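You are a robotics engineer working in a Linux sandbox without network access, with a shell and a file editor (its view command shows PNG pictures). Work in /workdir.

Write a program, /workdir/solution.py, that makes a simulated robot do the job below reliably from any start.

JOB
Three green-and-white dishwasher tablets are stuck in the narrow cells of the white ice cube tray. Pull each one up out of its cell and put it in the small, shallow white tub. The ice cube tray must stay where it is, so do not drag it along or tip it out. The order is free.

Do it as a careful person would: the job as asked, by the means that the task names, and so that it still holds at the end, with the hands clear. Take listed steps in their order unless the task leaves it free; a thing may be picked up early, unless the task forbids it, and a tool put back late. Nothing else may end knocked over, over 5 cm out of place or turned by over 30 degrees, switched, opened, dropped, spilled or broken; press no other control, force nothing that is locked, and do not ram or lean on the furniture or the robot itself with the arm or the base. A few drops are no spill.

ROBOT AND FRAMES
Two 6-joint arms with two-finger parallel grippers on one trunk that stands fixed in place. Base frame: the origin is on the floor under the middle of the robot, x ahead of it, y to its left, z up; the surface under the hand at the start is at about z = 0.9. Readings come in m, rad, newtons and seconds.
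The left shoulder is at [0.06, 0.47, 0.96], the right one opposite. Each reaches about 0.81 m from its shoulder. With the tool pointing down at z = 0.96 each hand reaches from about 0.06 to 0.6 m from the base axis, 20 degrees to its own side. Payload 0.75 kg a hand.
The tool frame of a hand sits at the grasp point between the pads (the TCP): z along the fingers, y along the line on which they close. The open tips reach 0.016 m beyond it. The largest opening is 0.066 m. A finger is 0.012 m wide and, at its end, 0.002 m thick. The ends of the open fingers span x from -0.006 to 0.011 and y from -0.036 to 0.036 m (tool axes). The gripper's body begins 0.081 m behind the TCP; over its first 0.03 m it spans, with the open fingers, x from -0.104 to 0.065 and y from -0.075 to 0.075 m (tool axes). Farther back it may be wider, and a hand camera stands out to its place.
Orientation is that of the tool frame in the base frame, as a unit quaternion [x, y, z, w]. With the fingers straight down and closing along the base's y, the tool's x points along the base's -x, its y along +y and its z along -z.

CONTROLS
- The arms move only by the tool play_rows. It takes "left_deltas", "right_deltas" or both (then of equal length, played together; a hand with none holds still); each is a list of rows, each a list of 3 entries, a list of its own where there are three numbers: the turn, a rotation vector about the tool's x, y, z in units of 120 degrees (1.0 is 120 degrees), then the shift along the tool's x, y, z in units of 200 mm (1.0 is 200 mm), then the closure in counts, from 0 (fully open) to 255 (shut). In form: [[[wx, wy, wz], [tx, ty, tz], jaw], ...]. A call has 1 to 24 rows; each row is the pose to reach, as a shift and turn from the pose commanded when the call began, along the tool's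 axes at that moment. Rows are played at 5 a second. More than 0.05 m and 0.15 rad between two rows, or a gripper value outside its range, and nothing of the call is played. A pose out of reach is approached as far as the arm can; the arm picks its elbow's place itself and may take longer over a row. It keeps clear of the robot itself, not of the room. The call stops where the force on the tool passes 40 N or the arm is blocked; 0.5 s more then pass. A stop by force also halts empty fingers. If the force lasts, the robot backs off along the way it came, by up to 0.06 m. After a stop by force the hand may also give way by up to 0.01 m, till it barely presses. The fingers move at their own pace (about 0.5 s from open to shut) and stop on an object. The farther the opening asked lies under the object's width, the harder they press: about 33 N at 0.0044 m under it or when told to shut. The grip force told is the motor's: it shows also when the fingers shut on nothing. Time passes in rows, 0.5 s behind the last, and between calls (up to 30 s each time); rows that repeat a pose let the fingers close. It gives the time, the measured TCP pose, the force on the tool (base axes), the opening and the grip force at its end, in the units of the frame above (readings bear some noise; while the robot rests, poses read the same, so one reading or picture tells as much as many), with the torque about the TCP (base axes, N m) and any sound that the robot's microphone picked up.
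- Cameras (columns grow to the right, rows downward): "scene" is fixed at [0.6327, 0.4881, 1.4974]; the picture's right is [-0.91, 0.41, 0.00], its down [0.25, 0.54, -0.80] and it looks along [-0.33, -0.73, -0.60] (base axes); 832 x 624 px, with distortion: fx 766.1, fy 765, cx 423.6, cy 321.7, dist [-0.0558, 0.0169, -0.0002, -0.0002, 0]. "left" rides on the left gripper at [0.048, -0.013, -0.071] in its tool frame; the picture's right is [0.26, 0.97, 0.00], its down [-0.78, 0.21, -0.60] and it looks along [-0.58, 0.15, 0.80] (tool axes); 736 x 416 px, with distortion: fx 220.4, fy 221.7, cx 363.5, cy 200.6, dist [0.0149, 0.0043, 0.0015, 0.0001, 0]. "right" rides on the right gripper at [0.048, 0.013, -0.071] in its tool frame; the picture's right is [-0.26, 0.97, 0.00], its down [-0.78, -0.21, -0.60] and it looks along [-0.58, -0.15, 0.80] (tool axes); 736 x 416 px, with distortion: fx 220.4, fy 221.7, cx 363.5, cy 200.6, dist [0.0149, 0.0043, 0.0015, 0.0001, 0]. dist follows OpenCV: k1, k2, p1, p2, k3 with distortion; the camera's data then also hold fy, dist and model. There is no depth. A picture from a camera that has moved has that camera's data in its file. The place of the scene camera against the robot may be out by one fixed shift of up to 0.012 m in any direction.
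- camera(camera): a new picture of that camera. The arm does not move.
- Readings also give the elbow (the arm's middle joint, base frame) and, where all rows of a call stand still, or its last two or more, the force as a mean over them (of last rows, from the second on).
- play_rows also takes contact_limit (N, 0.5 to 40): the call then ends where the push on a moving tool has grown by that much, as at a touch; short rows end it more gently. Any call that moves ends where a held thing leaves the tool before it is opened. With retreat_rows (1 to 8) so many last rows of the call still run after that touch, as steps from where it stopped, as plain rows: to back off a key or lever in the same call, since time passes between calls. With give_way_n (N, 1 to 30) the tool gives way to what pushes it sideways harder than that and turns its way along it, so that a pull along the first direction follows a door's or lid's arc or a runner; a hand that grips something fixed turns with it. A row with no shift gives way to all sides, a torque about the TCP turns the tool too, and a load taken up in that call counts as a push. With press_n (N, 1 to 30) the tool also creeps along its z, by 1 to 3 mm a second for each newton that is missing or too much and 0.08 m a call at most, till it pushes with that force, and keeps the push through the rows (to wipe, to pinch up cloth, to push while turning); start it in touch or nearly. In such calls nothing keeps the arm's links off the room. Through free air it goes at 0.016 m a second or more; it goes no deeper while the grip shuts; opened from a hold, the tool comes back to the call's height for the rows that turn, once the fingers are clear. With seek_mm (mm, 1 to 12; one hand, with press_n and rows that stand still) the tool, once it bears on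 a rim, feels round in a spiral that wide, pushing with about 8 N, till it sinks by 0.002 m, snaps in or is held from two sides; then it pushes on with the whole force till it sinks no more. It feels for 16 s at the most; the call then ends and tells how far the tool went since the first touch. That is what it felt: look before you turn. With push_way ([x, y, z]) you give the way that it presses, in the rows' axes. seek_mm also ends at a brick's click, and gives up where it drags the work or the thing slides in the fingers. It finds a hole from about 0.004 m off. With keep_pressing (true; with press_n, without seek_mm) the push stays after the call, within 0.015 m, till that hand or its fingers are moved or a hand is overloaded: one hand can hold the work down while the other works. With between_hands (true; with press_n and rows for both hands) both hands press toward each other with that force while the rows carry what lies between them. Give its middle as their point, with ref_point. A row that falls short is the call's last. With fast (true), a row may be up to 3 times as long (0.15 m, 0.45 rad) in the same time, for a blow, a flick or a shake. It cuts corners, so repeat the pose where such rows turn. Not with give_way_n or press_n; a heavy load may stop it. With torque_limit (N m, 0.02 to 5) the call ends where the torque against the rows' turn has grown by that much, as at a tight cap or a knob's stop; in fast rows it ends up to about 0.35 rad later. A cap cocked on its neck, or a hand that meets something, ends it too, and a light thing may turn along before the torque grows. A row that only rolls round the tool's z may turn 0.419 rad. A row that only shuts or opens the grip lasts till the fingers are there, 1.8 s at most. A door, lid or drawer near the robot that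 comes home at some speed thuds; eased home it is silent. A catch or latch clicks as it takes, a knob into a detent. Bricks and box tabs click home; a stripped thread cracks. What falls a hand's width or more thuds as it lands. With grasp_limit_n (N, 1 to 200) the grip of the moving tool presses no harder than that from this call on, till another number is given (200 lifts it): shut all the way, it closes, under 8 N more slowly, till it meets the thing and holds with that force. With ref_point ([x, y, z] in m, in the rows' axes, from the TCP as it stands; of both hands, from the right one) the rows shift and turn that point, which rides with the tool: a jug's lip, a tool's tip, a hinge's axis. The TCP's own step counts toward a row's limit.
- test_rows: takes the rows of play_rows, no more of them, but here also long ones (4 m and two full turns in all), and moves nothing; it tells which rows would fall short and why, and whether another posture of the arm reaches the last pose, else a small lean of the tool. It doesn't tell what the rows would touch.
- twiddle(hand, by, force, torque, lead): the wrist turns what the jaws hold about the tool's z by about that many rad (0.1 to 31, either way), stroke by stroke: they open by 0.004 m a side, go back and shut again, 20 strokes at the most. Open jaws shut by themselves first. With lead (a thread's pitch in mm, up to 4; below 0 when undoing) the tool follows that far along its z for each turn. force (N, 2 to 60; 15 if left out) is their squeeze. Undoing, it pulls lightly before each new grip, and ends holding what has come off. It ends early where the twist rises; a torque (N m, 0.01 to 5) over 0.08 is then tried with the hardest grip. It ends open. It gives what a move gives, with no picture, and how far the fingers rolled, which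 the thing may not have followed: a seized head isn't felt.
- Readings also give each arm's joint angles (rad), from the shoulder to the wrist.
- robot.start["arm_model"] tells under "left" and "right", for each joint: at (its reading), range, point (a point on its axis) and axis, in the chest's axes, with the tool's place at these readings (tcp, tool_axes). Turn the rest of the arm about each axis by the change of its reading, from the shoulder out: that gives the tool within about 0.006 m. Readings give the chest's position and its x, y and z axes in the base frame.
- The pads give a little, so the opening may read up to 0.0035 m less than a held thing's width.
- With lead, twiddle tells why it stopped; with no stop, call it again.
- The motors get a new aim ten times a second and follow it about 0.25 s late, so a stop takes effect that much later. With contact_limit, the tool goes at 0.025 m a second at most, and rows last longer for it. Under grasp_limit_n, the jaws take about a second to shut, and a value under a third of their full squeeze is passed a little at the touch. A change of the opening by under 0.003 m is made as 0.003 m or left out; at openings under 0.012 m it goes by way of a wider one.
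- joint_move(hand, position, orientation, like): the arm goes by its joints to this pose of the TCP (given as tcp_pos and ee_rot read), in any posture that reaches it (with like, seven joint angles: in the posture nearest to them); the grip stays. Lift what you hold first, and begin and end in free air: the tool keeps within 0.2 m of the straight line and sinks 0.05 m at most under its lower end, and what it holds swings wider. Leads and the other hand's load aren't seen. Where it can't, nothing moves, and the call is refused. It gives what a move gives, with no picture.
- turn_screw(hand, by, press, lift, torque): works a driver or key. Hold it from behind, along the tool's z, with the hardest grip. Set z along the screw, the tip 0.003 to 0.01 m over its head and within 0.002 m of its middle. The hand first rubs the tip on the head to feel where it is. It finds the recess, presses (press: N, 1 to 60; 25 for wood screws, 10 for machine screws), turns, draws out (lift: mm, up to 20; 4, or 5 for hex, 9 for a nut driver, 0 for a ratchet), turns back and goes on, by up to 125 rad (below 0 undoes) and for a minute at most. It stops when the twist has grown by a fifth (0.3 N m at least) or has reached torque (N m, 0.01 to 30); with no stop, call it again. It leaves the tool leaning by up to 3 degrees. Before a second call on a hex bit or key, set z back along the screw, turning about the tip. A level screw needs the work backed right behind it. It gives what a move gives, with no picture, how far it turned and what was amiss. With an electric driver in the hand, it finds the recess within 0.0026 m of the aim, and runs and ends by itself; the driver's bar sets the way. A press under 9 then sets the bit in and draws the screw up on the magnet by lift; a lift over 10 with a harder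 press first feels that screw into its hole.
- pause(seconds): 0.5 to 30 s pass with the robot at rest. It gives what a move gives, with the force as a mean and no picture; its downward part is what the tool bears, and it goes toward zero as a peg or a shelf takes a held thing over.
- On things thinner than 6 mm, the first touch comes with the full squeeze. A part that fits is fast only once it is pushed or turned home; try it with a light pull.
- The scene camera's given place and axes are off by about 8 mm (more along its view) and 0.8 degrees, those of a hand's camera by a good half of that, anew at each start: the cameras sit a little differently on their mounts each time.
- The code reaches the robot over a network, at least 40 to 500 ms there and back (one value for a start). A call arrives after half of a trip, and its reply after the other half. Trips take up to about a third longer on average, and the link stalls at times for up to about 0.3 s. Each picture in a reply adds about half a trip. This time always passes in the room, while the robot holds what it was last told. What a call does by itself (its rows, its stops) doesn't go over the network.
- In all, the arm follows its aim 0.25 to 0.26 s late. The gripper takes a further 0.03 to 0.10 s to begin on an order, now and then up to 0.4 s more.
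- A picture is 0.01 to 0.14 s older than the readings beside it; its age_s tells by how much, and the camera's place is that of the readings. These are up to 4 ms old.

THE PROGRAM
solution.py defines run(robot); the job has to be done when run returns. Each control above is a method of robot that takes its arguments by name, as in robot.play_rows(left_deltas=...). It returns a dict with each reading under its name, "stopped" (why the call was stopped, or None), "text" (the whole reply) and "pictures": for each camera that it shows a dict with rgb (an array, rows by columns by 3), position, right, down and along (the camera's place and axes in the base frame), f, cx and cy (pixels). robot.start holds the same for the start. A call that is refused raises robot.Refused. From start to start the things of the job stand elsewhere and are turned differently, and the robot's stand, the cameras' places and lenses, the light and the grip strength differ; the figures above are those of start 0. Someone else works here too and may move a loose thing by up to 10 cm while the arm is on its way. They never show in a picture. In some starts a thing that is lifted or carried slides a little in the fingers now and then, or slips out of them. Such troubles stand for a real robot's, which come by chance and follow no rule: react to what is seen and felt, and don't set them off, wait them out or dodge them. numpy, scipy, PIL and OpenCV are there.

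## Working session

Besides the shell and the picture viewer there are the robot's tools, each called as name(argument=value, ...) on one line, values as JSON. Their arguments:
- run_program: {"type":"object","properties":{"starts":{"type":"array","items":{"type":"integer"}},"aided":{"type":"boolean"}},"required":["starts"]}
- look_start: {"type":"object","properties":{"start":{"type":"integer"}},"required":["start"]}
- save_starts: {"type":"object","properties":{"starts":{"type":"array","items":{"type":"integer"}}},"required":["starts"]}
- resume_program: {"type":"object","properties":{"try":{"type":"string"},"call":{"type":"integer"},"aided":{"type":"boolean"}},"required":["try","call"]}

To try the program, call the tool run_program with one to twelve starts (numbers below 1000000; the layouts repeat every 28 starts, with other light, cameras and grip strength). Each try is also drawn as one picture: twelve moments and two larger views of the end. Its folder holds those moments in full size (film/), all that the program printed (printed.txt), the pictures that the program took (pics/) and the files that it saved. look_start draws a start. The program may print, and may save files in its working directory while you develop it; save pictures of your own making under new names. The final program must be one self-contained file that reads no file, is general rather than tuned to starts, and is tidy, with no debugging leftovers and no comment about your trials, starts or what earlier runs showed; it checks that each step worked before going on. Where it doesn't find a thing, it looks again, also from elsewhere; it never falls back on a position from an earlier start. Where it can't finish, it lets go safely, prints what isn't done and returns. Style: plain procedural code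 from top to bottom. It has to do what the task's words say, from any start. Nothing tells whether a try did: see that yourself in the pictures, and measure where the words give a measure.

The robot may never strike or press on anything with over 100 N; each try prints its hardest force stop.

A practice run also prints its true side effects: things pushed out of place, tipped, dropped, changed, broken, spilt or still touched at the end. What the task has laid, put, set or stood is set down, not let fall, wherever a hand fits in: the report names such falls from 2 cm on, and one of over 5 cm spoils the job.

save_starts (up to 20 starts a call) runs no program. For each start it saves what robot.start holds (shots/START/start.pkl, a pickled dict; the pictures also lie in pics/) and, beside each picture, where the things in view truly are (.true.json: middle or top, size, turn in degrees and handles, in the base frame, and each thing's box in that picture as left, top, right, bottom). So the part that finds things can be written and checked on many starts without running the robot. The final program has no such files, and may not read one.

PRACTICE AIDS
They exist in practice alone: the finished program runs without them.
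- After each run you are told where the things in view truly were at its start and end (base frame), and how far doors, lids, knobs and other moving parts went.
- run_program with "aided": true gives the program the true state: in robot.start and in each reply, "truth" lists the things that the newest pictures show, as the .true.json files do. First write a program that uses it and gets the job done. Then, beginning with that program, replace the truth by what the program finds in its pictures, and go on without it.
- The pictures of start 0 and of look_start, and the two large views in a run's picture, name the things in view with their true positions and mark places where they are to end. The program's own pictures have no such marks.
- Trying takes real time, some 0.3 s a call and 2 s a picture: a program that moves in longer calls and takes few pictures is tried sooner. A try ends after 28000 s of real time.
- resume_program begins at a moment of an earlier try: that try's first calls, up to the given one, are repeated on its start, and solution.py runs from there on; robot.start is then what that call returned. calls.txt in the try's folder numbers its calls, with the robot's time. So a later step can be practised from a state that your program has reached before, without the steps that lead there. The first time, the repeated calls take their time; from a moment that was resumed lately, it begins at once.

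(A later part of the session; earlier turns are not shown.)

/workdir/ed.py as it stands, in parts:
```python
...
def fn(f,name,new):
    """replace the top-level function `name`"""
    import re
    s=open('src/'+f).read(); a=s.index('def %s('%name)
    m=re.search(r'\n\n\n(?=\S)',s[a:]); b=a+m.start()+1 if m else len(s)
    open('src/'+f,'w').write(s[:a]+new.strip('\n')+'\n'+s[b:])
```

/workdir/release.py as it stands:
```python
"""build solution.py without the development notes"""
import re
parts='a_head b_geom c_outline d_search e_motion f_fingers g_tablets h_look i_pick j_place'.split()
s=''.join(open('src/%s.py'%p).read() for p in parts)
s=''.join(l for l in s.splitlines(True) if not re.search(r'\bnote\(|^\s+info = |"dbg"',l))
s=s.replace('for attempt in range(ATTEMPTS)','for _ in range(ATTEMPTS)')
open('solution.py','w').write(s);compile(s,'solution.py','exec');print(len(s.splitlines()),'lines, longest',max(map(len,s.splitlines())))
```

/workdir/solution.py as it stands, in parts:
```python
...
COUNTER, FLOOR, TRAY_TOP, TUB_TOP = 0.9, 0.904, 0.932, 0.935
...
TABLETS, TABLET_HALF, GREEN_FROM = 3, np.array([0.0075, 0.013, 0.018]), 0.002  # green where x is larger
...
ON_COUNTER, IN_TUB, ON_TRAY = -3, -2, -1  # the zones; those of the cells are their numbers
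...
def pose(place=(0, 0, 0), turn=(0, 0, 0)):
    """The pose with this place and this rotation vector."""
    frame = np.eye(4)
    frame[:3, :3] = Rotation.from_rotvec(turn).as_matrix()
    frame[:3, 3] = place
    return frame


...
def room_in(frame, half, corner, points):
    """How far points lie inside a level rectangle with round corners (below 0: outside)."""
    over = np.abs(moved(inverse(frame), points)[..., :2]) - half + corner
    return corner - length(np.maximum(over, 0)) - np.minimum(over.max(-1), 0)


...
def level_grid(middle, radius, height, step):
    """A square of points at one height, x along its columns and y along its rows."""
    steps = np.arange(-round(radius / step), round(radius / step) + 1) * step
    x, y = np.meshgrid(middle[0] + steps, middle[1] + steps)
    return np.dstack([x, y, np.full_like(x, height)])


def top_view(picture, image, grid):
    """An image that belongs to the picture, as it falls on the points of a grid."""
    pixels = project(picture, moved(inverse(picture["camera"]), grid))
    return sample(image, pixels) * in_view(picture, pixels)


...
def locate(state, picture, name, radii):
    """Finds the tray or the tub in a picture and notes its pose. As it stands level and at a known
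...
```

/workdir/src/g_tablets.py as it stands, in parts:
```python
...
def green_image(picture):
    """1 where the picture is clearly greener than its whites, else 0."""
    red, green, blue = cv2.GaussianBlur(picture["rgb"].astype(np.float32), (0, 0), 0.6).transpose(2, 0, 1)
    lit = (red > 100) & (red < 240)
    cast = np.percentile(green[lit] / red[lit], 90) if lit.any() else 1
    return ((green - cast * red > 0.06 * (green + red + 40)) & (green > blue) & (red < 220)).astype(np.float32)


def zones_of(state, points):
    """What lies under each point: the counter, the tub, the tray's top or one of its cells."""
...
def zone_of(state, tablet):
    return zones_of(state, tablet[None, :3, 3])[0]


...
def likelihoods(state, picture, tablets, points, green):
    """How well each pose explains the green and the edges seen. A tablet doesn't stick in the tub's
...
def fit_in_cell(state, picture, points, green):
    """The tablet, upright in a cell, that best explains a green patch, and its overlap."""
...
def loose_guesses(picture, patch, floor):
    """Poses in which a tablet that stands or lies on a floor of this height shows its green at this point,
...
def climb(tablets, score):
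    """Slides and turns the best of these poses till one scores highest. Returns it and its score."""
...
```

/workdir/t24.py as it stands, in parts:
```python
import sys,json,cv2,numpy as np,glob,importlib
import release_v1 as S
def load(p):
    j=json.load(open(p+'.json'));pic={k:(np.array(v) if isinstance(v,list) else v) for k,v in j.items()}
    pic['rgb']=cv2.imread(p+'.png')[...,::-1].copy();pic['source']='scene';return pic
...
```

```bash
cd /workdir && cp -r src src_026 && python3 - <<'E'
from ed import *
fn('g_tablets.py','overlaps','''
def pierce(picture, tablets, points, margin):
    """Follows the camera's rays to the points, for each of these poses of a tablet that is larger by a
    margin. Returns which rays meet it, how far along they enter it (1: at the point), and at which x."""
    eye = picture["camera"][:3, 3]
    eyes = ((eye - tablets[:, None, :3, 3]) @ tablets[:, :3, :3]).astype(np.float32)
    rays = ((points - eye) @ tablets[:, :3, :3]).astype(np.float32) + 1e-9
    half = np.float32(TABLET_HALF + margin)
    enter, leave = ((-half * np.sign(rays) - eyes) / rays).max(-1), ((half * np.sign(rays) - eyes) / rays).min(-1)
    return enter < leave, enter, eyes[..., 0] + enter * rays[..., 0]


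def overlaps(state, picture, tablets, points, green):
    """For each of these poses of a tablet, how well the green that it would show matches the
    green seen (0 to 1). The points lie at the height of the rims, which hide what is under them."""
    met, enter, x = pierce(picture, tablets, points, -0.0005)
    open_to_view = (enter < 1) | (zones_of(state, points) == zones_of(state, tablets[:, None, :3, 3]))
    shown = met & open_to_view & (x > GREEN_FROM)
    return ((shown & green).sum(1) + 8) / ((shown | green).sum(1) + 8)
''')
fn('g_tablets.py','find_tablets','''
def fit_patch(state, picture, points, green):
    """The tablet, or none, that explains a green patch."""
    middle = points[green].mean(0)
    zone = zones_of(state, middle[None])[0]
    fit = fit_in_cell(state, picture, points, green) if zone >= ON_TRAY else (None, 0)
    if fit[1] < 0.55:
        floors = {ON_COUNTER: [COUNTER], IN_TUB: [FLOOR]}.get(zone, [FLOOR, TRAY_TOP])
        guesses = [loose_guesses(picture, middle, floor) for floor in floors]
        loose = [climb(guess, lambda poses: likelihoods(state, picture, poses, points, green)) for guess in guesses]
        fit = max([(fit[0], 1.5 * fit[1])] + loose, key=lambda entry: entry[1])
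    return [fit[0]] if fit[1] > 0.3 else []


def find_tablets(state, picture, middle, radius):
    """The poses of the tablets that a picture shows around this middle. In the tub, two may show as
    one green patch, so a large rest of it is fitted too."""
    grid = level_grid(middle, radius, TRAY_TOP, 0.001)
    green = top_view(picture, green_image(picture), grid) > 0.5
    _, patches, boxes, _ = cv2.connectedComponentsWithStats(cv2.dilate(np.uint8(green), np.ones((5, 5))))
    tablets = []
    for number, (left, top, width, height, _) in enumerate(boxes[1:], 1):
        window = np.s_[max(top - 6, 0):top + height + 6, max(left - 6, 0):left + width + 6]
        points, patch = grid[window].reshape(-1, 3), (green & (patches == number))[window].ravel()
        in_tub = zones_of(state, points[patch].mean(0)[None])[0] == IN_TUB
        if patch.sum() < 25 or max(width, height) > (130 if in_tub else 90):
            continue
        found = fit_patch(state, picture, points, patch)
        if found and in_tub:
            rest = patch & ~pierce(picture, np.array(found), points, 0.002)[0][0]
            if rest.sum() > 120:
                found += [other for other in fit_patch(state, picture, points, rest) if zone_of(state, other) == IN_TUB]
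        tablets += found
    return tablets
''')
E
python3 release.py && cp solution.py release_v2.py && diff release_v1.py solution.py | head -120; sed -i 's/release_v1/release_v2/' t24.py && python3 t24.py
cat > t26.py <<'E'
"""old against new find_tablets on logged pictures: same result outside the tub? count in the tub?"""
import glob,pickle,cv2,numpy as np,collections
from multiprocessing import Pool
import release_v1 as O, release_v2 as S
def one(d):
    try: L=pickle.load(open(d+'/log.pkl','rb'))
    except Exception: return []
    out=[]
    for i,l in enumerate(L):
        if l['tag'] not in ('survey','deliver','look_from') or not l['truth']: continue
        st=l['state'];st['now']=l['now']
        if not all(k in st for k in('tub','tray','put','scene_error')): continue
        tabs=[t for t in l['truth'] if t['name']=='dishwasher tablet'];tub=[t for t in l['truth'] if 'tub' in t['name']]
        if not tub: continue
        T=S.pose(tub[0]['centre'],np.radians(tub[0]['yaw'])*S.UP)
        n=int(sum(S.room_in(T,S.TUB_HALF,0,np.array(t['centre']))>0 and t['centre'][2]<0.945 for t in tabs))
        pic=dict(l['pic']);pic['rgb']=cv2.imdecode(pic['rgb'],1);pic.pop('tints',None);pic['source']=l['cam']
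        if l['tag']!='deliver': S.locate(st,pic,'tray',(0.05,))
        if not S.locate(st,pic,'tub',(0,0.04)): continue
        a=(st['tub'][:3,3],0.085) if l['tag']=='deliver' else (S.WORK_MIDDLE,S.WORK_RADIUS)
        r=[M.find_tablets(st,pic,*a) for M in (O,S)]
        outs=[[t for t in ts if S.zone_of(st,t)!=S.IN_TUB] for ts in r]
        same=len(outs[0])==len(outs[1]) and all(np.allclose(x,y) for x,y in zip(*outs))
        out.append((d,i,same,len(r[0])-len(outs[0])-n,len(r[1])-len(outs[1])-n))
    return out
if __name__=='__main__':
    with Pool(2) as p: R=sum(p.map(one,sorted(glob.glob('runs/01[2-9]*')+glob.glob('runs/02[0-3]*')),1),[])
    print(len(R),'differ outside',[r[:2] for r in R if not r[2]])
    print('old',collections.Counter(r[3] for r in R),'new',collections.Counter(r[4] for r in R),[r for r in R if r[4]>0])
E
time timeout 570 python3 -W error t26.py
```

```text
1136 lines, longest 120
507,509c507,509
< def overlaps(state, picture, tablets, points, green):
<     """For each of these poses of a tablet, how well the green that it would show matches the
<     green seen (0 to 1). The points lie at the height of the rims, which hide what is under them."""
---
> def pierce(picture, tablets, points, margin):
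>     """Follows the camera's rays to the points, for each of these poses of a tablet that is larger by a
>     margin. Returns which rays meet it, how far along they enter it (1: at the point), and at which x."""
513c513
<     half = np.float32(TABLET_HALF - 0.0005)
---
>     half = np.float32(TABLET_HALF + margin)
514a515,521
>     return enter < leave, enter, eyes[..., 0] + enter * rays[..., 0]
> 
> 
> def overlaps(state, picture, tablets, points, green):
>     """For each of these poses of a tablet, how well the green that it would show matches the
>     green seen (0 to 1). The points lie at the height of the rims, which hide what is under them."""
>     met, enter, x = pierce(picture, tablets, points, -0.0005)
516c523
<     shown = (enter < leave) & open_to_view & (eyes[..., 0] + enter * rays[..., 0] > GREEN_FROM)
---
>     shown = met & open_to_view & (x > GREEN_FROM)
587a595,607
> def fit_patch(state, picture, points, green):
>     """The tablet, or none, that explains a green patch."""
>     middle = points[green].mean(0)
>     zone = zones_of(state, middle[None])[0]
>     fit = fit_in_cell(state, picture, points, green) if zone >= ON_TRAY else (None, 0)
>     if fit[1] < 0.55:
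>         floors = {ON_COUNTER: [COUNTER], IN_TUB: [FLOOR]}.get(zone, [FLOOR, TRAY_TOP])
>         guesses = [loose_guesses(picture, middle, floor) for floor in floors]
>         loose = [climb(guess, lambda poses: likelihoods(state, picture, poses, points, green)) for guess in guesses]
>         fit = max([(fit[0], 1.5 * fit[1])] + loose, key=lambda entry: entry[1])
>     return [fit[0]] if fit[1] > 0.3 else []
> 
> 
589c609,610
<     """The poses of the tablets that a picture shows around this middle."""
---
>     """The poses of the tablets that a picture shows around this middle. In the tub, two may show as
>     one green patch, so a large rest of it is fitted too."""
597c618,619
<         if patch.sum() < 25 or max(width, height) > 90:
---
>         in_tub = zones_of(state, points[patch].mean(0)[None])[0] == IN_TUB
>         if patch.sum() < 25 or max(width, height) > (130 if in_tub else 90):
599,607c621,626
<         zone = zones_of(state, points[patch].mean(0)[None])[0]
<         fit = fit_in_cell(state, picture, points, patch) if zone >= ON_TRAY else (None, 0)
<         if fit[1] < 0.55:
<             floors = {ON_COUNTER: [COUNTER], IN_TUB: [FLOOR]}.get(zone, [FLOOR, TRAY_TOP])
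<             guesses = [loose_guesses(picture, points[patch].mean(0), floor) for floor in floors]
<             loose = [climb(guess, lambda poses: likelihoods(state, picture, poses, points, patch)) for guess in guesses]
<             fit = max([(fit[0], 1.5 * fit[1])] + loose, key=lambda entry: entry[1])
<         if fit[1] > 0.3:
<             tablets.append(fit[0])
---
>         found = fit_patch(state, picture, points, patch)
>         if found and in_tub:
>             rest = patch & ~pierce(picture, np.array(found), points, 0.002)[0][0]
>             if rest.sum() > 120:
>                 found += [other for other in fit_patch(state, picture, points, rest) if zone_of(state, other) == IN_TUB]
>         tablets += found
004 [True, True] [(3, array([ 11., 205., -13.])), (7, array([ 80., 193., -13.])), (11, array([150., 181., -13.]))]
100 [True, True] [(-2, array([-25., -19., -13.])), (3, array([ 11., 205., -13.])), (11, array([150., 181., -13.]))]
185 [True, True] [(-2, array([-25., -19., -13.])), (-2, array([ 33.,  -4., -13.])), (11, array([150., 182., -13.]))]
265 [True, True] [(-2, array([-26., -19., -13.])), (-2, array([ 26.,  -3., -13.])), (-2, array([ -6.,  22., -18.]))]Exception ignored in: <_io.FileIO name='runs/012_start13/log.pkl' mode='rb' closefd=True>
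Traceback (most recent call last):
  File "/workdir/t26.py", line 6, in one
    try: L=pickle.load(open(d+'/log.pkl','rb'))
ResourceWarning: unclosed file <_io.BufferedReader name='runs/012_start13/log.pkl'>
Exception ignored in: <_io.FileIO name='runs/012_start10/log.pkl' mode='rb' closefd=True>
Traceback (most recent call last):
  File "/workdir/t26.py", line 6, in one
    try: L=pickle.load(open(d+'/log.pkl','rb'))
ResourceWarning: unclosed file <_io.BufferedReader name='runs/012_start10/log.pkl'>
Exception ignored in: <_io.FileIO name='runs/012_start18/log.pkl' mode='rb' closefd=True>
Traceback (most recent call last):
  File "/workdir/t26.py", line 6, in one
    try: L=pickle.load(open(d+'/log.pkl','rb'))
ResourceWarning: unclosed file <_io.BufferedReader name='runs/012_start18/log.pkl'>
Exception ignored in: <_io.FileIO name='runs/012_start17/log.pkl' mode='rb' closefd=True>
Traceback (most recent call last):
  File "/workdir/t26.py", line 6, in one
    try: L=pickle.load(open(d+'/log.pkl','rb'))
ResourceWarning: unclosed file <_io.BufferedReader name='runs/012_start17/log.pkl'>
Exception ignored in: <_io.FileIO name='runs/012_start19/log.pkl' mode='rb' closefd=True>
Traceback (most recent call last):
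  File "/workdir/t26.py", line 6, in one
    try: L=pickle.load(open(d+'/log.pkl','rb'))
ResourceWarning: unclosed file <_io.BufferedReader name='runs/012_start19/log.pkl'>
Exception ignored in: <_io.FileIO name='runs/012_start20/log.pkl' mode='rb' closefd=True>
Traceback (most recent call last):
  File "/workdir/t26.py", line 6, in one
    try: L=pickle.load(open(d+'/log.pkl','rb'))
ResourceWarning: unclosed file <_io.BufferedReader name='runs/012_start20/log.pkl'>
Exception ignored in: <_io.FileIO name='runs/012_start21/log.pkl' mode='rb' closefd=True>
Traceback (most recent call last):
  File "/workdir/t26.py", line 6, in one
    try: L=pickle.load(open(d+'/log.pkl','rb'))
ResourceWarning: unclosed file <_io.BufferedReader name='runs/012_start21/log.pkl'>
Exception ignored in: <_io.FileIO name='runs/012_start3/log.pkl' mode='rb' closefd=True>
Traceback (most recent call last):
  File "/workdir/t26.py", line 6, in one
    try: L=pickle.load(open(d+'/log.pkl','rb'))
ResourceWarning: unclosed file <_io.BufferedReader name='runs/012_start3/log.pkl'>
Exception ignored in: <_io.FileIO name='runs/015_start138/log.pkl' mode='rb' closefd=True>
Traceback (most recent call last):
  File "/workdir/t26.py", line 6, in one
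    try: L=pickle.load(open(d+'/log.pkl','rb'))
ResourceWarning: unclosed file <_io.BufferedReader name='runs/015_start138/log.pkl'>
Exception ignored in: <_io.FileIO name='runs/015_start17/log.pkl' mode='rb' closefd=True>
Traceback (most recent call last):
  File "/workdir/t26.py", line 6, in one
    try: L=pickle.load(open(d+'/log.pkl','rb'))
ResourceWarning: unclosed file <_io.BufferedReader name='runs/015_start17/log.pkl'>
Exception ignored in: <_io.FileIO name='runs/015_start22/log.pkl' mode='rb' closefd=True>
Traceback (most recent call last):
  File "/workdir/t26.py", line 6, in one
    try: L=pickle.load(open(d+'/log.pkl','rb'))
ResourceWarning: unclosed file <_io.BufferedReader name='runs/015_start22/log.pkl'>
Exception ignored in: <_io.FileIO name='runs/015_start23/log.pkl' mode='rb' closefd=True>
Traceback (most recent call last):
  File "/workdir/t26.py", line 6, in one
    try: L=pickle.load(open(d+'/log.pkl','rb'))
ResourceWarning: unclosed file <_io.BufferedReader name='runs/015_start23/log.pkl'>
Exception ignored in: <_io.FileIO name='runs/015_start24/log.pkl' mode='rb' closefd=True>
Traceback (most recent call last):
  File "/workdir/t26.py", line 6, in one
    try: L=pickle.load(open(d+'/log.pkl','rb'))
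ResourceWarning: unclosed file <_io.BufferedReader name='runs/015_start24/log.pkl'>
Exception ignored in: <_io.FileIO name='runs/015_start26/log.pkl' mode='rb' closefd=True>
Traceback (most recent call last):
  File "/workdir/t26.py", line 6, in one
    try: L=pickle.load(open(d+'/log.pkl','rb'))
ResourceWarning: unclosed file <_io.BufferedReader name='runs/015_start26/log.pkl'>
Exception ignored in: <_io.FileIO name='runs/015_start27/log.pkl' mode='rb' closefd=True>
Traceback (most recent call last):
  File "/workdir/t26.py", line 6, in one
    try: L=pickle.load(open(d+'/log.pkl','rb'))
ResourceWarning: unclosed file <_io.BufferedReader name='runs/015_start27/log.pkl'>
Exception ignored in: <_io.FileIO name='runs/016_start0/log.pkl' mode='rb' closefd=True>
Traceback (most recent call last):
  File "/workdir/t26.py", line 6, in one
    try: L=pickle.load(open(d+'/log.pkl','rb'))
ResourceWarning: unclosed file <_io.BufferedReader name='runs/016_start0/log.pkl'>
Exception ignored in: <_io.FileIO name='runs/015_start25/log.pkl' mode='rb' closefd=True>
Traceback (most recent call last):
  File "/workdir/t26.py", line 6, in one
    try: L=pickle.load(open(d+'/log.pkl','rb'))
ResourceWarning: unclosed file <_io.BufferedReader name='runs/015_start25/log.pkl'>
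Exception ignored in: <_io.FileIO name='runs/016_start1/log.pkl' mode='rb' closefd=True>
Traceback (most recent call last):
  File "/workdir/t26.py", line 6, in one
    try: L=pickle.load(open(d+'/log.pkl','rb'))
ResourceWarning: unclosed file <_io.BufferedReader name='runs/016_start1/log.pkl'>
Exception ignored in: <_io.FileIO name='runs/016_start11/log.pkl' mode='rb' closefd=True>
Traceback (most recent call last):
  File "/workdir/t26.py", line 6, in one
    try: L=pickle.load(open(d+'/log.pkl','rb'))
ResourceWarning: unclosed file <_io.BufferedReader name='runs/016_start11/log.pkl'>
Exception ignored in: <_io.FileIO name='runs/016_start23/log.pkl' mode='rb' closefd=True>
Traceback (most recent call last):
  File "/workdir/t26.py", line 6, in one
    try: L=pickle.load(open(d+'/log.pkl','rb'))
ResourceWarning: unclosed file <_io.BufferedReader name='runs/016_start23/log.pkl'>
Exception ignored in: <_io.FileIO name='runs/016_start25/log.pkl' mode='rb' closefd=True>
Traceback (most recent call last):
  File "/workdir/t26.py", line 6, in one
    try: L=pickle.load(open(d+'/log.pkl','rb'))
ResourceWarning: unclosed file <_io.BufferedReader name='runs/016_start25/log.pkl'>
Exception ignored in: <_io.FileIO name='runs/016_start7/log.pkl' mode='rb' closefd=True>
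Traceback (most recent call last):
  File "/workdir/t26.py", line 6, in one
    try: L=pickle.load(open(d+'/log.pkl','rb'))
ResourceWarning: unclosed file <_io.BufferedReader name='runs/016_start7/log.pkl'>
Exception ignored in: <_io.FileIO name='runs/016_start8/log.pkl' mode='rb' closefd=True>
Traceback (most recent call last):
  File "/workdir/t26.py", line 6, in one
    try: L=pickle.load(open(d+'/log.pkl','rb'))
ResourceWarning: unclosed file <_io.BufferedReader name='runs/016_start8/log.pkl'>
Exception ignored in: <_io.FileIO name='runs/017_start282/log.pkl' mode='rb' closefd=True>
Traceback (most recent call last):
  File "/workdir/t26.py", line 6, in one
    try: L=pickle.load(open(d+'/log.pkl','rb'))
ResourceWarning: unclosed file <_io.BufferedReader name='runs/017_start282/log.pkl'>
Exception ignored in: <_io.FileIO name='runs/017_start284/log.pkl' mode='rb' closefd=True>
Traceback (most recent call last):
  File "/workdir/t26.py", line 6, in one
    try: L=pickle.load(open(d+'/log.pkl','rb'))
ResourceWarning: unclosed file <_io.BufferedReader name='runs/017_start284/log.pkl'>
Exception ignored in: <_io.FileIO name='runs/017_start285/log.pkl' mode='rb' closefd=True>
Traceback (most recent call last):
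  File "/workdir/t26.py", line 6, in one
    try: L=pickle.load(open(d+'/log.pkl','rb'))
ResourceWarning: unclosed file <_io.BufferedReader name='runs/017_start285/log.pkl'>
Exception ignored in: <_io.FileIO name='runs/017_start286/log.pkl' mode='rb' closefd=True>
Traceback (most recent call last):
  File "/workdir/t26.py", line 6, in one
    try: L=pickle.load(open(d+'/log.pkl','rb'))
ResourceWarning: unclosed file <_io.BufferedReader name='runs/017_start286/log.pkl'>
Exception ignored in: <_io.FileIO name='runs/017_start289/log.pkl' mode='rb' closefd=True>
Traceback (most recent call last):
  File "/workdir/t26.py", line 6, in one
    try: L=pickle.load(open(d+'/log.pkl','rb'))
ResourceWarning: unclosed file <_io.BufferedReader name='runs/017_start289/log.pkl'>
Exception ignored in: <_io.FileIO name='runs/017_start292/log.pkl' mode='rb' closefd=True>
Traceback (most recent call last):
  File "/workdir/t26.py", line 6, in one
    try: L=pickle.load(open(d+'/log.pkl','rb'))
ResourceWarning: unclosed file <_io.BufferedReader name='runs/017_start292/log.pkl'>
Exception ignored in: <_io.FileIO name='runs/017_start294/log.pkl' mode='rb' closefd=True>
Traceback (most recent call last):
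  File "/workdir/t26.py", line 6, in one
    try: L=pickle.load(open(d+'/log.pkl','rb'))
ResourceWarning: unclosed file <_io.BufferedReader name='runs/017_start294/log.pkl'>
Exception ignored in: <_io.FileIO name='runs/017_start295/log.pkl' mode='rb' closefd=True>
Traceback (most recent call last):
  File "/workdir/t26.py", line 6, in one
    try: L=pickle.load(open(d+'/log.pkl','rb'))
ResourceWarning: unclosed file <_io.BufferedReader name='runs/017_start295/log.pkl'>
Exception ignored in: <_io.FileIO name='runs/017_start296/log.pkl' mode='rb' closefd=True>
Traceback (most recent call last):
  File "/workdir/t26.py", line 6, in one
    try: L=pickle.load(open(d+'/log.pkl','rb'))
ResourceWarning: unclosed file <_io.BufferedReader name='runs/017_start296/log.pkl'>
Exception ignored in: <_io.FileIO name='runs/017_start297/log.pkl' mode='rb' closefd=True>
Traceback (most recent call last):
  File "/workdir/t26.py", line 6, in one
    try: L=pickle.load(open(d+'/log.pkl','rb'))
ResourceWarning: unclosed file <_io.BufferedReader name='runs/017_start297/log.pkl'>
Exception ignored in: <_io.FileIO name='runs/017_start299/log.pkl' mode='rb' closefd=True>
Traceback (most recent call last):
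  File "/workdir/t26.py", line 6, in one
    try: L=pickle.load(open(d+'/log.pkl','rb'))
ResourceWarning: unclosed file <_io.BufferedReader name='runs/017_start299/log.pkl'>
Exception ignored in: <_io.FileIO name='runs/017_start303/log.pkl' mode='rb' closefd=True>
Traceback (most recent call last):
  File "/workdir/t26.py", line 6, in one
    try: L=pickle.load(open(d+'/log.pkl','rb'))
ResourceWarning: unclosed file <_io.BufferedReader name='runs/017_start303/log.pkl'>
Exception ignored in: <_io.FileIO name='runs/018_start310/log.pkl' mode='rb' closefd=True>
Traceback (most recent call last):
  File "/workdir/t26.py", line 6, in one
    try: L=pickle.load(open(d+'/log.pkl','rb'))
ResourceWarning: unclosed file <_io.BufferedReader name='runs/018_start310/log.pkl'>
Exception ignored in: <_io.FileIO name='runs/018_start311/log.pkl' mode='rb' closefd=True>
Traceback (most recent call last):
  File "/workdir/t26.py", line 6, in one
    try: L=pickle.load(open(d+'/log.pkl','rb'))
ResourceWarning: unclosed file <_io.BufferedReader name='runs/018_start311/log.pkl'>
Exception ignored in: <_io.FileIO name='runs/018_start312/log.pkl' mode='rb' closefd=True>
Traceback (most recent call last):
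  File "/workdir/t26.py", line 6, in one
    try: L=pickle.load(open(d+'/log.pkl','rb'))
ResourceWarning: unclosed file <_io.BufferedReader name='runs/018_start312/log.pkl'>
Exception ignored in: <_io.FileIO name='runs/018_start313/log.pkl' mode='rb' closefd=True>
Traceback (most recent call last):
  File "/workdir/t26.py", line 6, in one
    try: L=pickle.load(open(d+'/log.pkl','rb'))
ResourceWarning: unclosed file <_io.BufferedReader name='runs/018_start313/log.pkl'>
Exception ignored in: <_io.FileIO name='runs/018_start314/log.pkl' mode='rb' closefd=True>
Traceback (most recent call last):
  File "/workdir/t26.py", line 6, in one
    try: L=pickle.load(open(d+'/log.pkl','rb'))
ResourceWarning: unclosed file <_io.BufferedReader name='runs/018_start314/log.pkl'>
Exception ignored in: <_io.FileIO name='runs/018_start315/log.pkl' mode='rb' closefd=True>
Traceback (most recent call last):
  File "/workdir/t26.py", line 6, in one
    try: L=pickle.load(open(d+'/log.pkl','rb'))
ResourceWarning: unclosed file <_io.BufferedReader name='runs/018_start315/log.pkl'>
Exception ignored in: <_io.FileIO name='runs/019_start310/log.pkl' mode='rb' closefd=True>
Traceback (most recent call last):
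  File "/workdir/t26.py", line 6, in one
    try: L=pickle.load(open(d+'/log.pkl','rb'))
ResourceWarning: unclosed file <_io.BufferedReader name='runs/019_start310/log.pkl'>
Exception ignored in: <_io.FileIO name='runs/019_start311/log.pkl' mode='rb' closefd=True>
Traceback (most recent call last):
  File "/workdir/t26.py", line 6, in one
    try: L=pickle.load(open(d+'/log.pkl','rb'))
ResourceWarning: unclosed file <_io.BufferedReader name='runs/019_start311/log.pkl'>
Exception ignored in: <_io.FileIO name='runs/019_start312/log.pkl' mode='rb' closefd=True>
Traceback (most recent call last):
  File "/workdir/t26.py", line 6, in one
    try: L=pickle.load(open(d+'/log.pkl','rb'))
ResourceWarning: unclosed file <_io.BufferedReader name='runs/019_start312/log.pkl'>
Exception ignored in: <_io.FileIO name='runs/019_start313/log.pkl' mode='rb' closefd=True>
Traceback (most recent call last):
  File "/workdir/t26.py", line 6, in one
    try: L=pickle.load(open(d+'/log.pkl','rb'))
ResourceWarning: unclosed file <_io.BufferedReader name='runs/019_start313/log.pkl'>
Exception ignored in: <_io.FileIO name='runs/019_start315/log.pkl' mode='rb' closefd=True>
Traceback (most recent call last):
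  File "/workdir/t26.py", line 6, in one
    try: L=pickle.load(open(d+'/log.pkl','rb'))
ResourceWarning: unclosed file <_io.BufferedReader name='runs/019_start315/log.pkl'>
Exception ignored in: <_io.FileIO name='runs/020_start400/log.pkl' mode='rb' closefd=True>
Traceback (most recent call last):
  File "/workdir/t26.py", line 6, in one
    try: L=pickle.load(open(d+'/log.pkl','rb'))
ResourceWarning: unclosed file <_io.BufferedReader name='runs/020_start400/log.pkl'>
Exception ignored in: <_io.FileIO name='runs/020_start401/log.pkl' mode='rb' closefd=True>
Traceback (most recent call last):
  File "/workdir/t26.py", line 6, in one
    try: L=pickle.load(open(d+'/log.pkl','rb'))
ResourceWarning: unclosed file <_io.BufferedReader name='runs/020_start401/log.pkl'>
Exception ignored in: <_io.FileIO name='runs/020_start402/log.pkl' mode='rb' closefd=True>
Traceback (most recent call last):
  File "/workdir/t26.py", line 6, in one
    try: L=pickle.load(open(d+'/log.pkl','rb'))
ResourceWarning: unclosed file <_io.BufferedReader name='runs/020_start402/log.pkl'>
Exception ignored in: <_io.FileIO name='runs/020_start403/log.pkl' mode='rb' closefd=True>
Traceback (most recent call last):
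  File "/workdir/t26.py", line 6, in one
    try: L=pickle.load(open(d+'/log.pkl','rb'))
ResourceWarning: unclosed file <_io.BufferedReader name='runs/020_start403/log.pkl'>
Exception ignored in: <_io.FileIO name='runs/020_start404/log.pkl' mode='rb' closefd=True>
Traceback (most recent call last):
  File "/workdir/t26.py", line 6, in one
    try: L=pickle.load(open(d+'/log.pkl','rb'))
ResourceWarning: unclosed file <_io.BufferedReader name='runs/020_start404/log.pkl'>
Exception ignored in: <_io.FileIO name='runs/020_start405/log.pkl' mode='rb' closefd=True>
Traceback (most recent call last):
  File "/workdir/t26.py", line 6, in one
    try: L=pickle.load(open(d+'/log.pkl','rb'))
ResourceWarning: unclosed file <_io.BufferedReader name='runs/020_start405/log.pkl'>
Exception ignored in: <_io.FileIO name='runs/020_start406/log.pkl' mode='rb' closefd=True>
Traceback (most recent call last):
  File "/workdir/t26.py", line 6, in one
    try: L=pickle.load(open(d+'/log.pkl','rb'))
ResourceWarning: unclosed file <_io.BufferedReader name='runs/020_start406/log.pkl'>
Exception ignored in: <_io.FileIO name='runs/020_start407/log.pkl' mode='rb' closefd=True>
Traceback (most recent call last):
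  File "/workdir/t26.py", line 6, in one
    try: L=pickle.load(open(d+'/log.pkl','rb'))
ResourceWarning: unclosed file <_io.BufferedReader name='runs/020_start407/log.pkl'>
Exception ignored in: <_io.FileIO name='runs/020_start408/log.pkl' mode='rb' closefd=True>
Traceback (most recent call last):
  File "/workdir/t26.py", line 6, in one
    try: L=pickle.load(open(d+'/log.pkl','rb'))
ResourceWarning: unclosed file <_io.BufferedReader name='runs/020_start408/log.pkl'>
Exception ignored in: <_io.FileIO name='runs/020_start409/log.pkl' mode='rb' closefd=True>
Traceback (most recent call last):
  File "/workdir/t26.py", line 6, in one
    try: L=pickle.load(open(d+'/log.pkl','rb'))
ResourceWarning: unclosed file <_io.BufferedReader name='runs/020_start409/log.pkl'>
Exception ignored in: <_io.FileIO name='runs/020_start410/log.pkl' mode='rb' closefd=True>
Traceback (most recent call last):
  File "/workdir/t26.py", line 6, in one
    try: L=pickle.load(open(d+'/log.pkl','rb'))
ResourceWarning: unclosed file <_io.BufferedReader name='runs/020_start410/log.pkl'>
Exception ignored in: <_io.FileIO name='runs/020_start411/log.pkl' mode='rb' closefd=True>
Traceback (most recent call last):
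  File "/workdir/t26.py", line 6, in one
    try: L=pickle.load(open(d+'/log.pkl','rb'))
ResourceWarning: unclosed file <_io.BufferedReader name='runs/020_start411/log.pkl'>
Exception ignored in: <_io.FileIO name='runs/021_start405/log.pkl' mode='rb' closefd=True>
Traceback (most recent call last):
  File "/workdir/t26.py", line 6, in one
    try: L=pickle.load(open(d+'/log.pkl','rb'))
ResourceWarning: unclosed file <_io.BufferedReader name='runs/021_start405/log.pkl'>
Exception ignored in: <_io.FileIO name='runs/021_start407/log.pkl' mode='rb' closefd=True>
Traceback (most recent call last):
  File "/workdir/t26.py", line 6, in one
    try: L=pickle.load(open(d+'/log.pkl','rb'))
ResourceWarning: unclosed file <_io.BufferedReader name='runs/021_start407/log.pkl'>
Exception ignored in: <_io.FileIO name='runs/022_start294/log.pkl' mode='rb' closefd=True>
Traceback (most recent call last):
  File "/workdir/t26.py", line 6, in one
    try: L=pickle.load(open(d+'/log.pkl','rb'))
ResourceWarning: unclosed file <_io.BufferedReader name='runs/022_start294/log.pkl'>
Exception ignored in: <_io.FileIO name='runs/022_start296/log.pkl' mode='rb' closefd=True>
Traceback (most recent call last):
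  File "/workdir/t26.py", line 6, in one
    try: L=pickle.load(open(d+'/log.pkl','rb'))
ResourceWarning: unclosed file <_io.BufferedReader name='runs/022_start296/log.pkl'>
Exception ignored in: <_io.FileIO name='runs/022_start406/log.pkl' mode='rb' closefd=True>
Traceback (most recent call last):
  File "/workdir/t26.py", line 6, in one
    try: L=pickle.load(open(d+'/log.pkl','rb'))
ResourceWarning: unclosed file <_io.BufferedReader name='runs/022_start406/log.pkl'>
Exception ignored in: <_io.FileIO name='runs/022_start408/log.pkl' mode='rb' closefd=True>
Traceback (most recent call last):
  File "/workdir/t26.py", line 6, in one
    try: L=pickle.load(open(d+'/log.pkl','rb'))
ResourceWarning: unclosed file <_io.BufferedReader name='runs/022_start408/log.pkl'>
Exception ignored in: <_io.FileIO name='runs/022_start412/log.pkl' mode='rb' closefd=True>
Traceback (most recent call last):
  File "/workdir/t26.py", line 6, in one
    try: L=pickle.load(open(d+'/log.pkl','rb'))
ResourceWarning: unclosed file <_io.BufferedReader name='runs/022_start412/log.pkl'>
Exception ignored in: <_io.FileIO name='runs/022_start413/log.pkl' mode='rb' closefd=True>
Traceback (most recent call last):
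  File "/workdir/t26.py", line 6, in one
    try: L=pickle.load(open(d+'/log.pkl','rb'))
ResourceWarning: unclosed file <_io.BufferedReader name='runs/022_start413/log.pkl'>

real	9m30.010s
user	0m0.432s
sys	0m0.051s
```

```bash
cd /workdir && pkill -f t26.py; (OMP_NUM_THREADS=1 OPENBLAS_NUM_THREADS=1 nohup python3 t26.py > t26.out 2>&1 &) ; md5sum solution.py release_v2.py
```

```text
bd6e7fbca8d13580d8695bc1fdeb66d7  solution.py
bd6e7fbca8d13580d8695bc1fdeb66d7  release_v2.py
```

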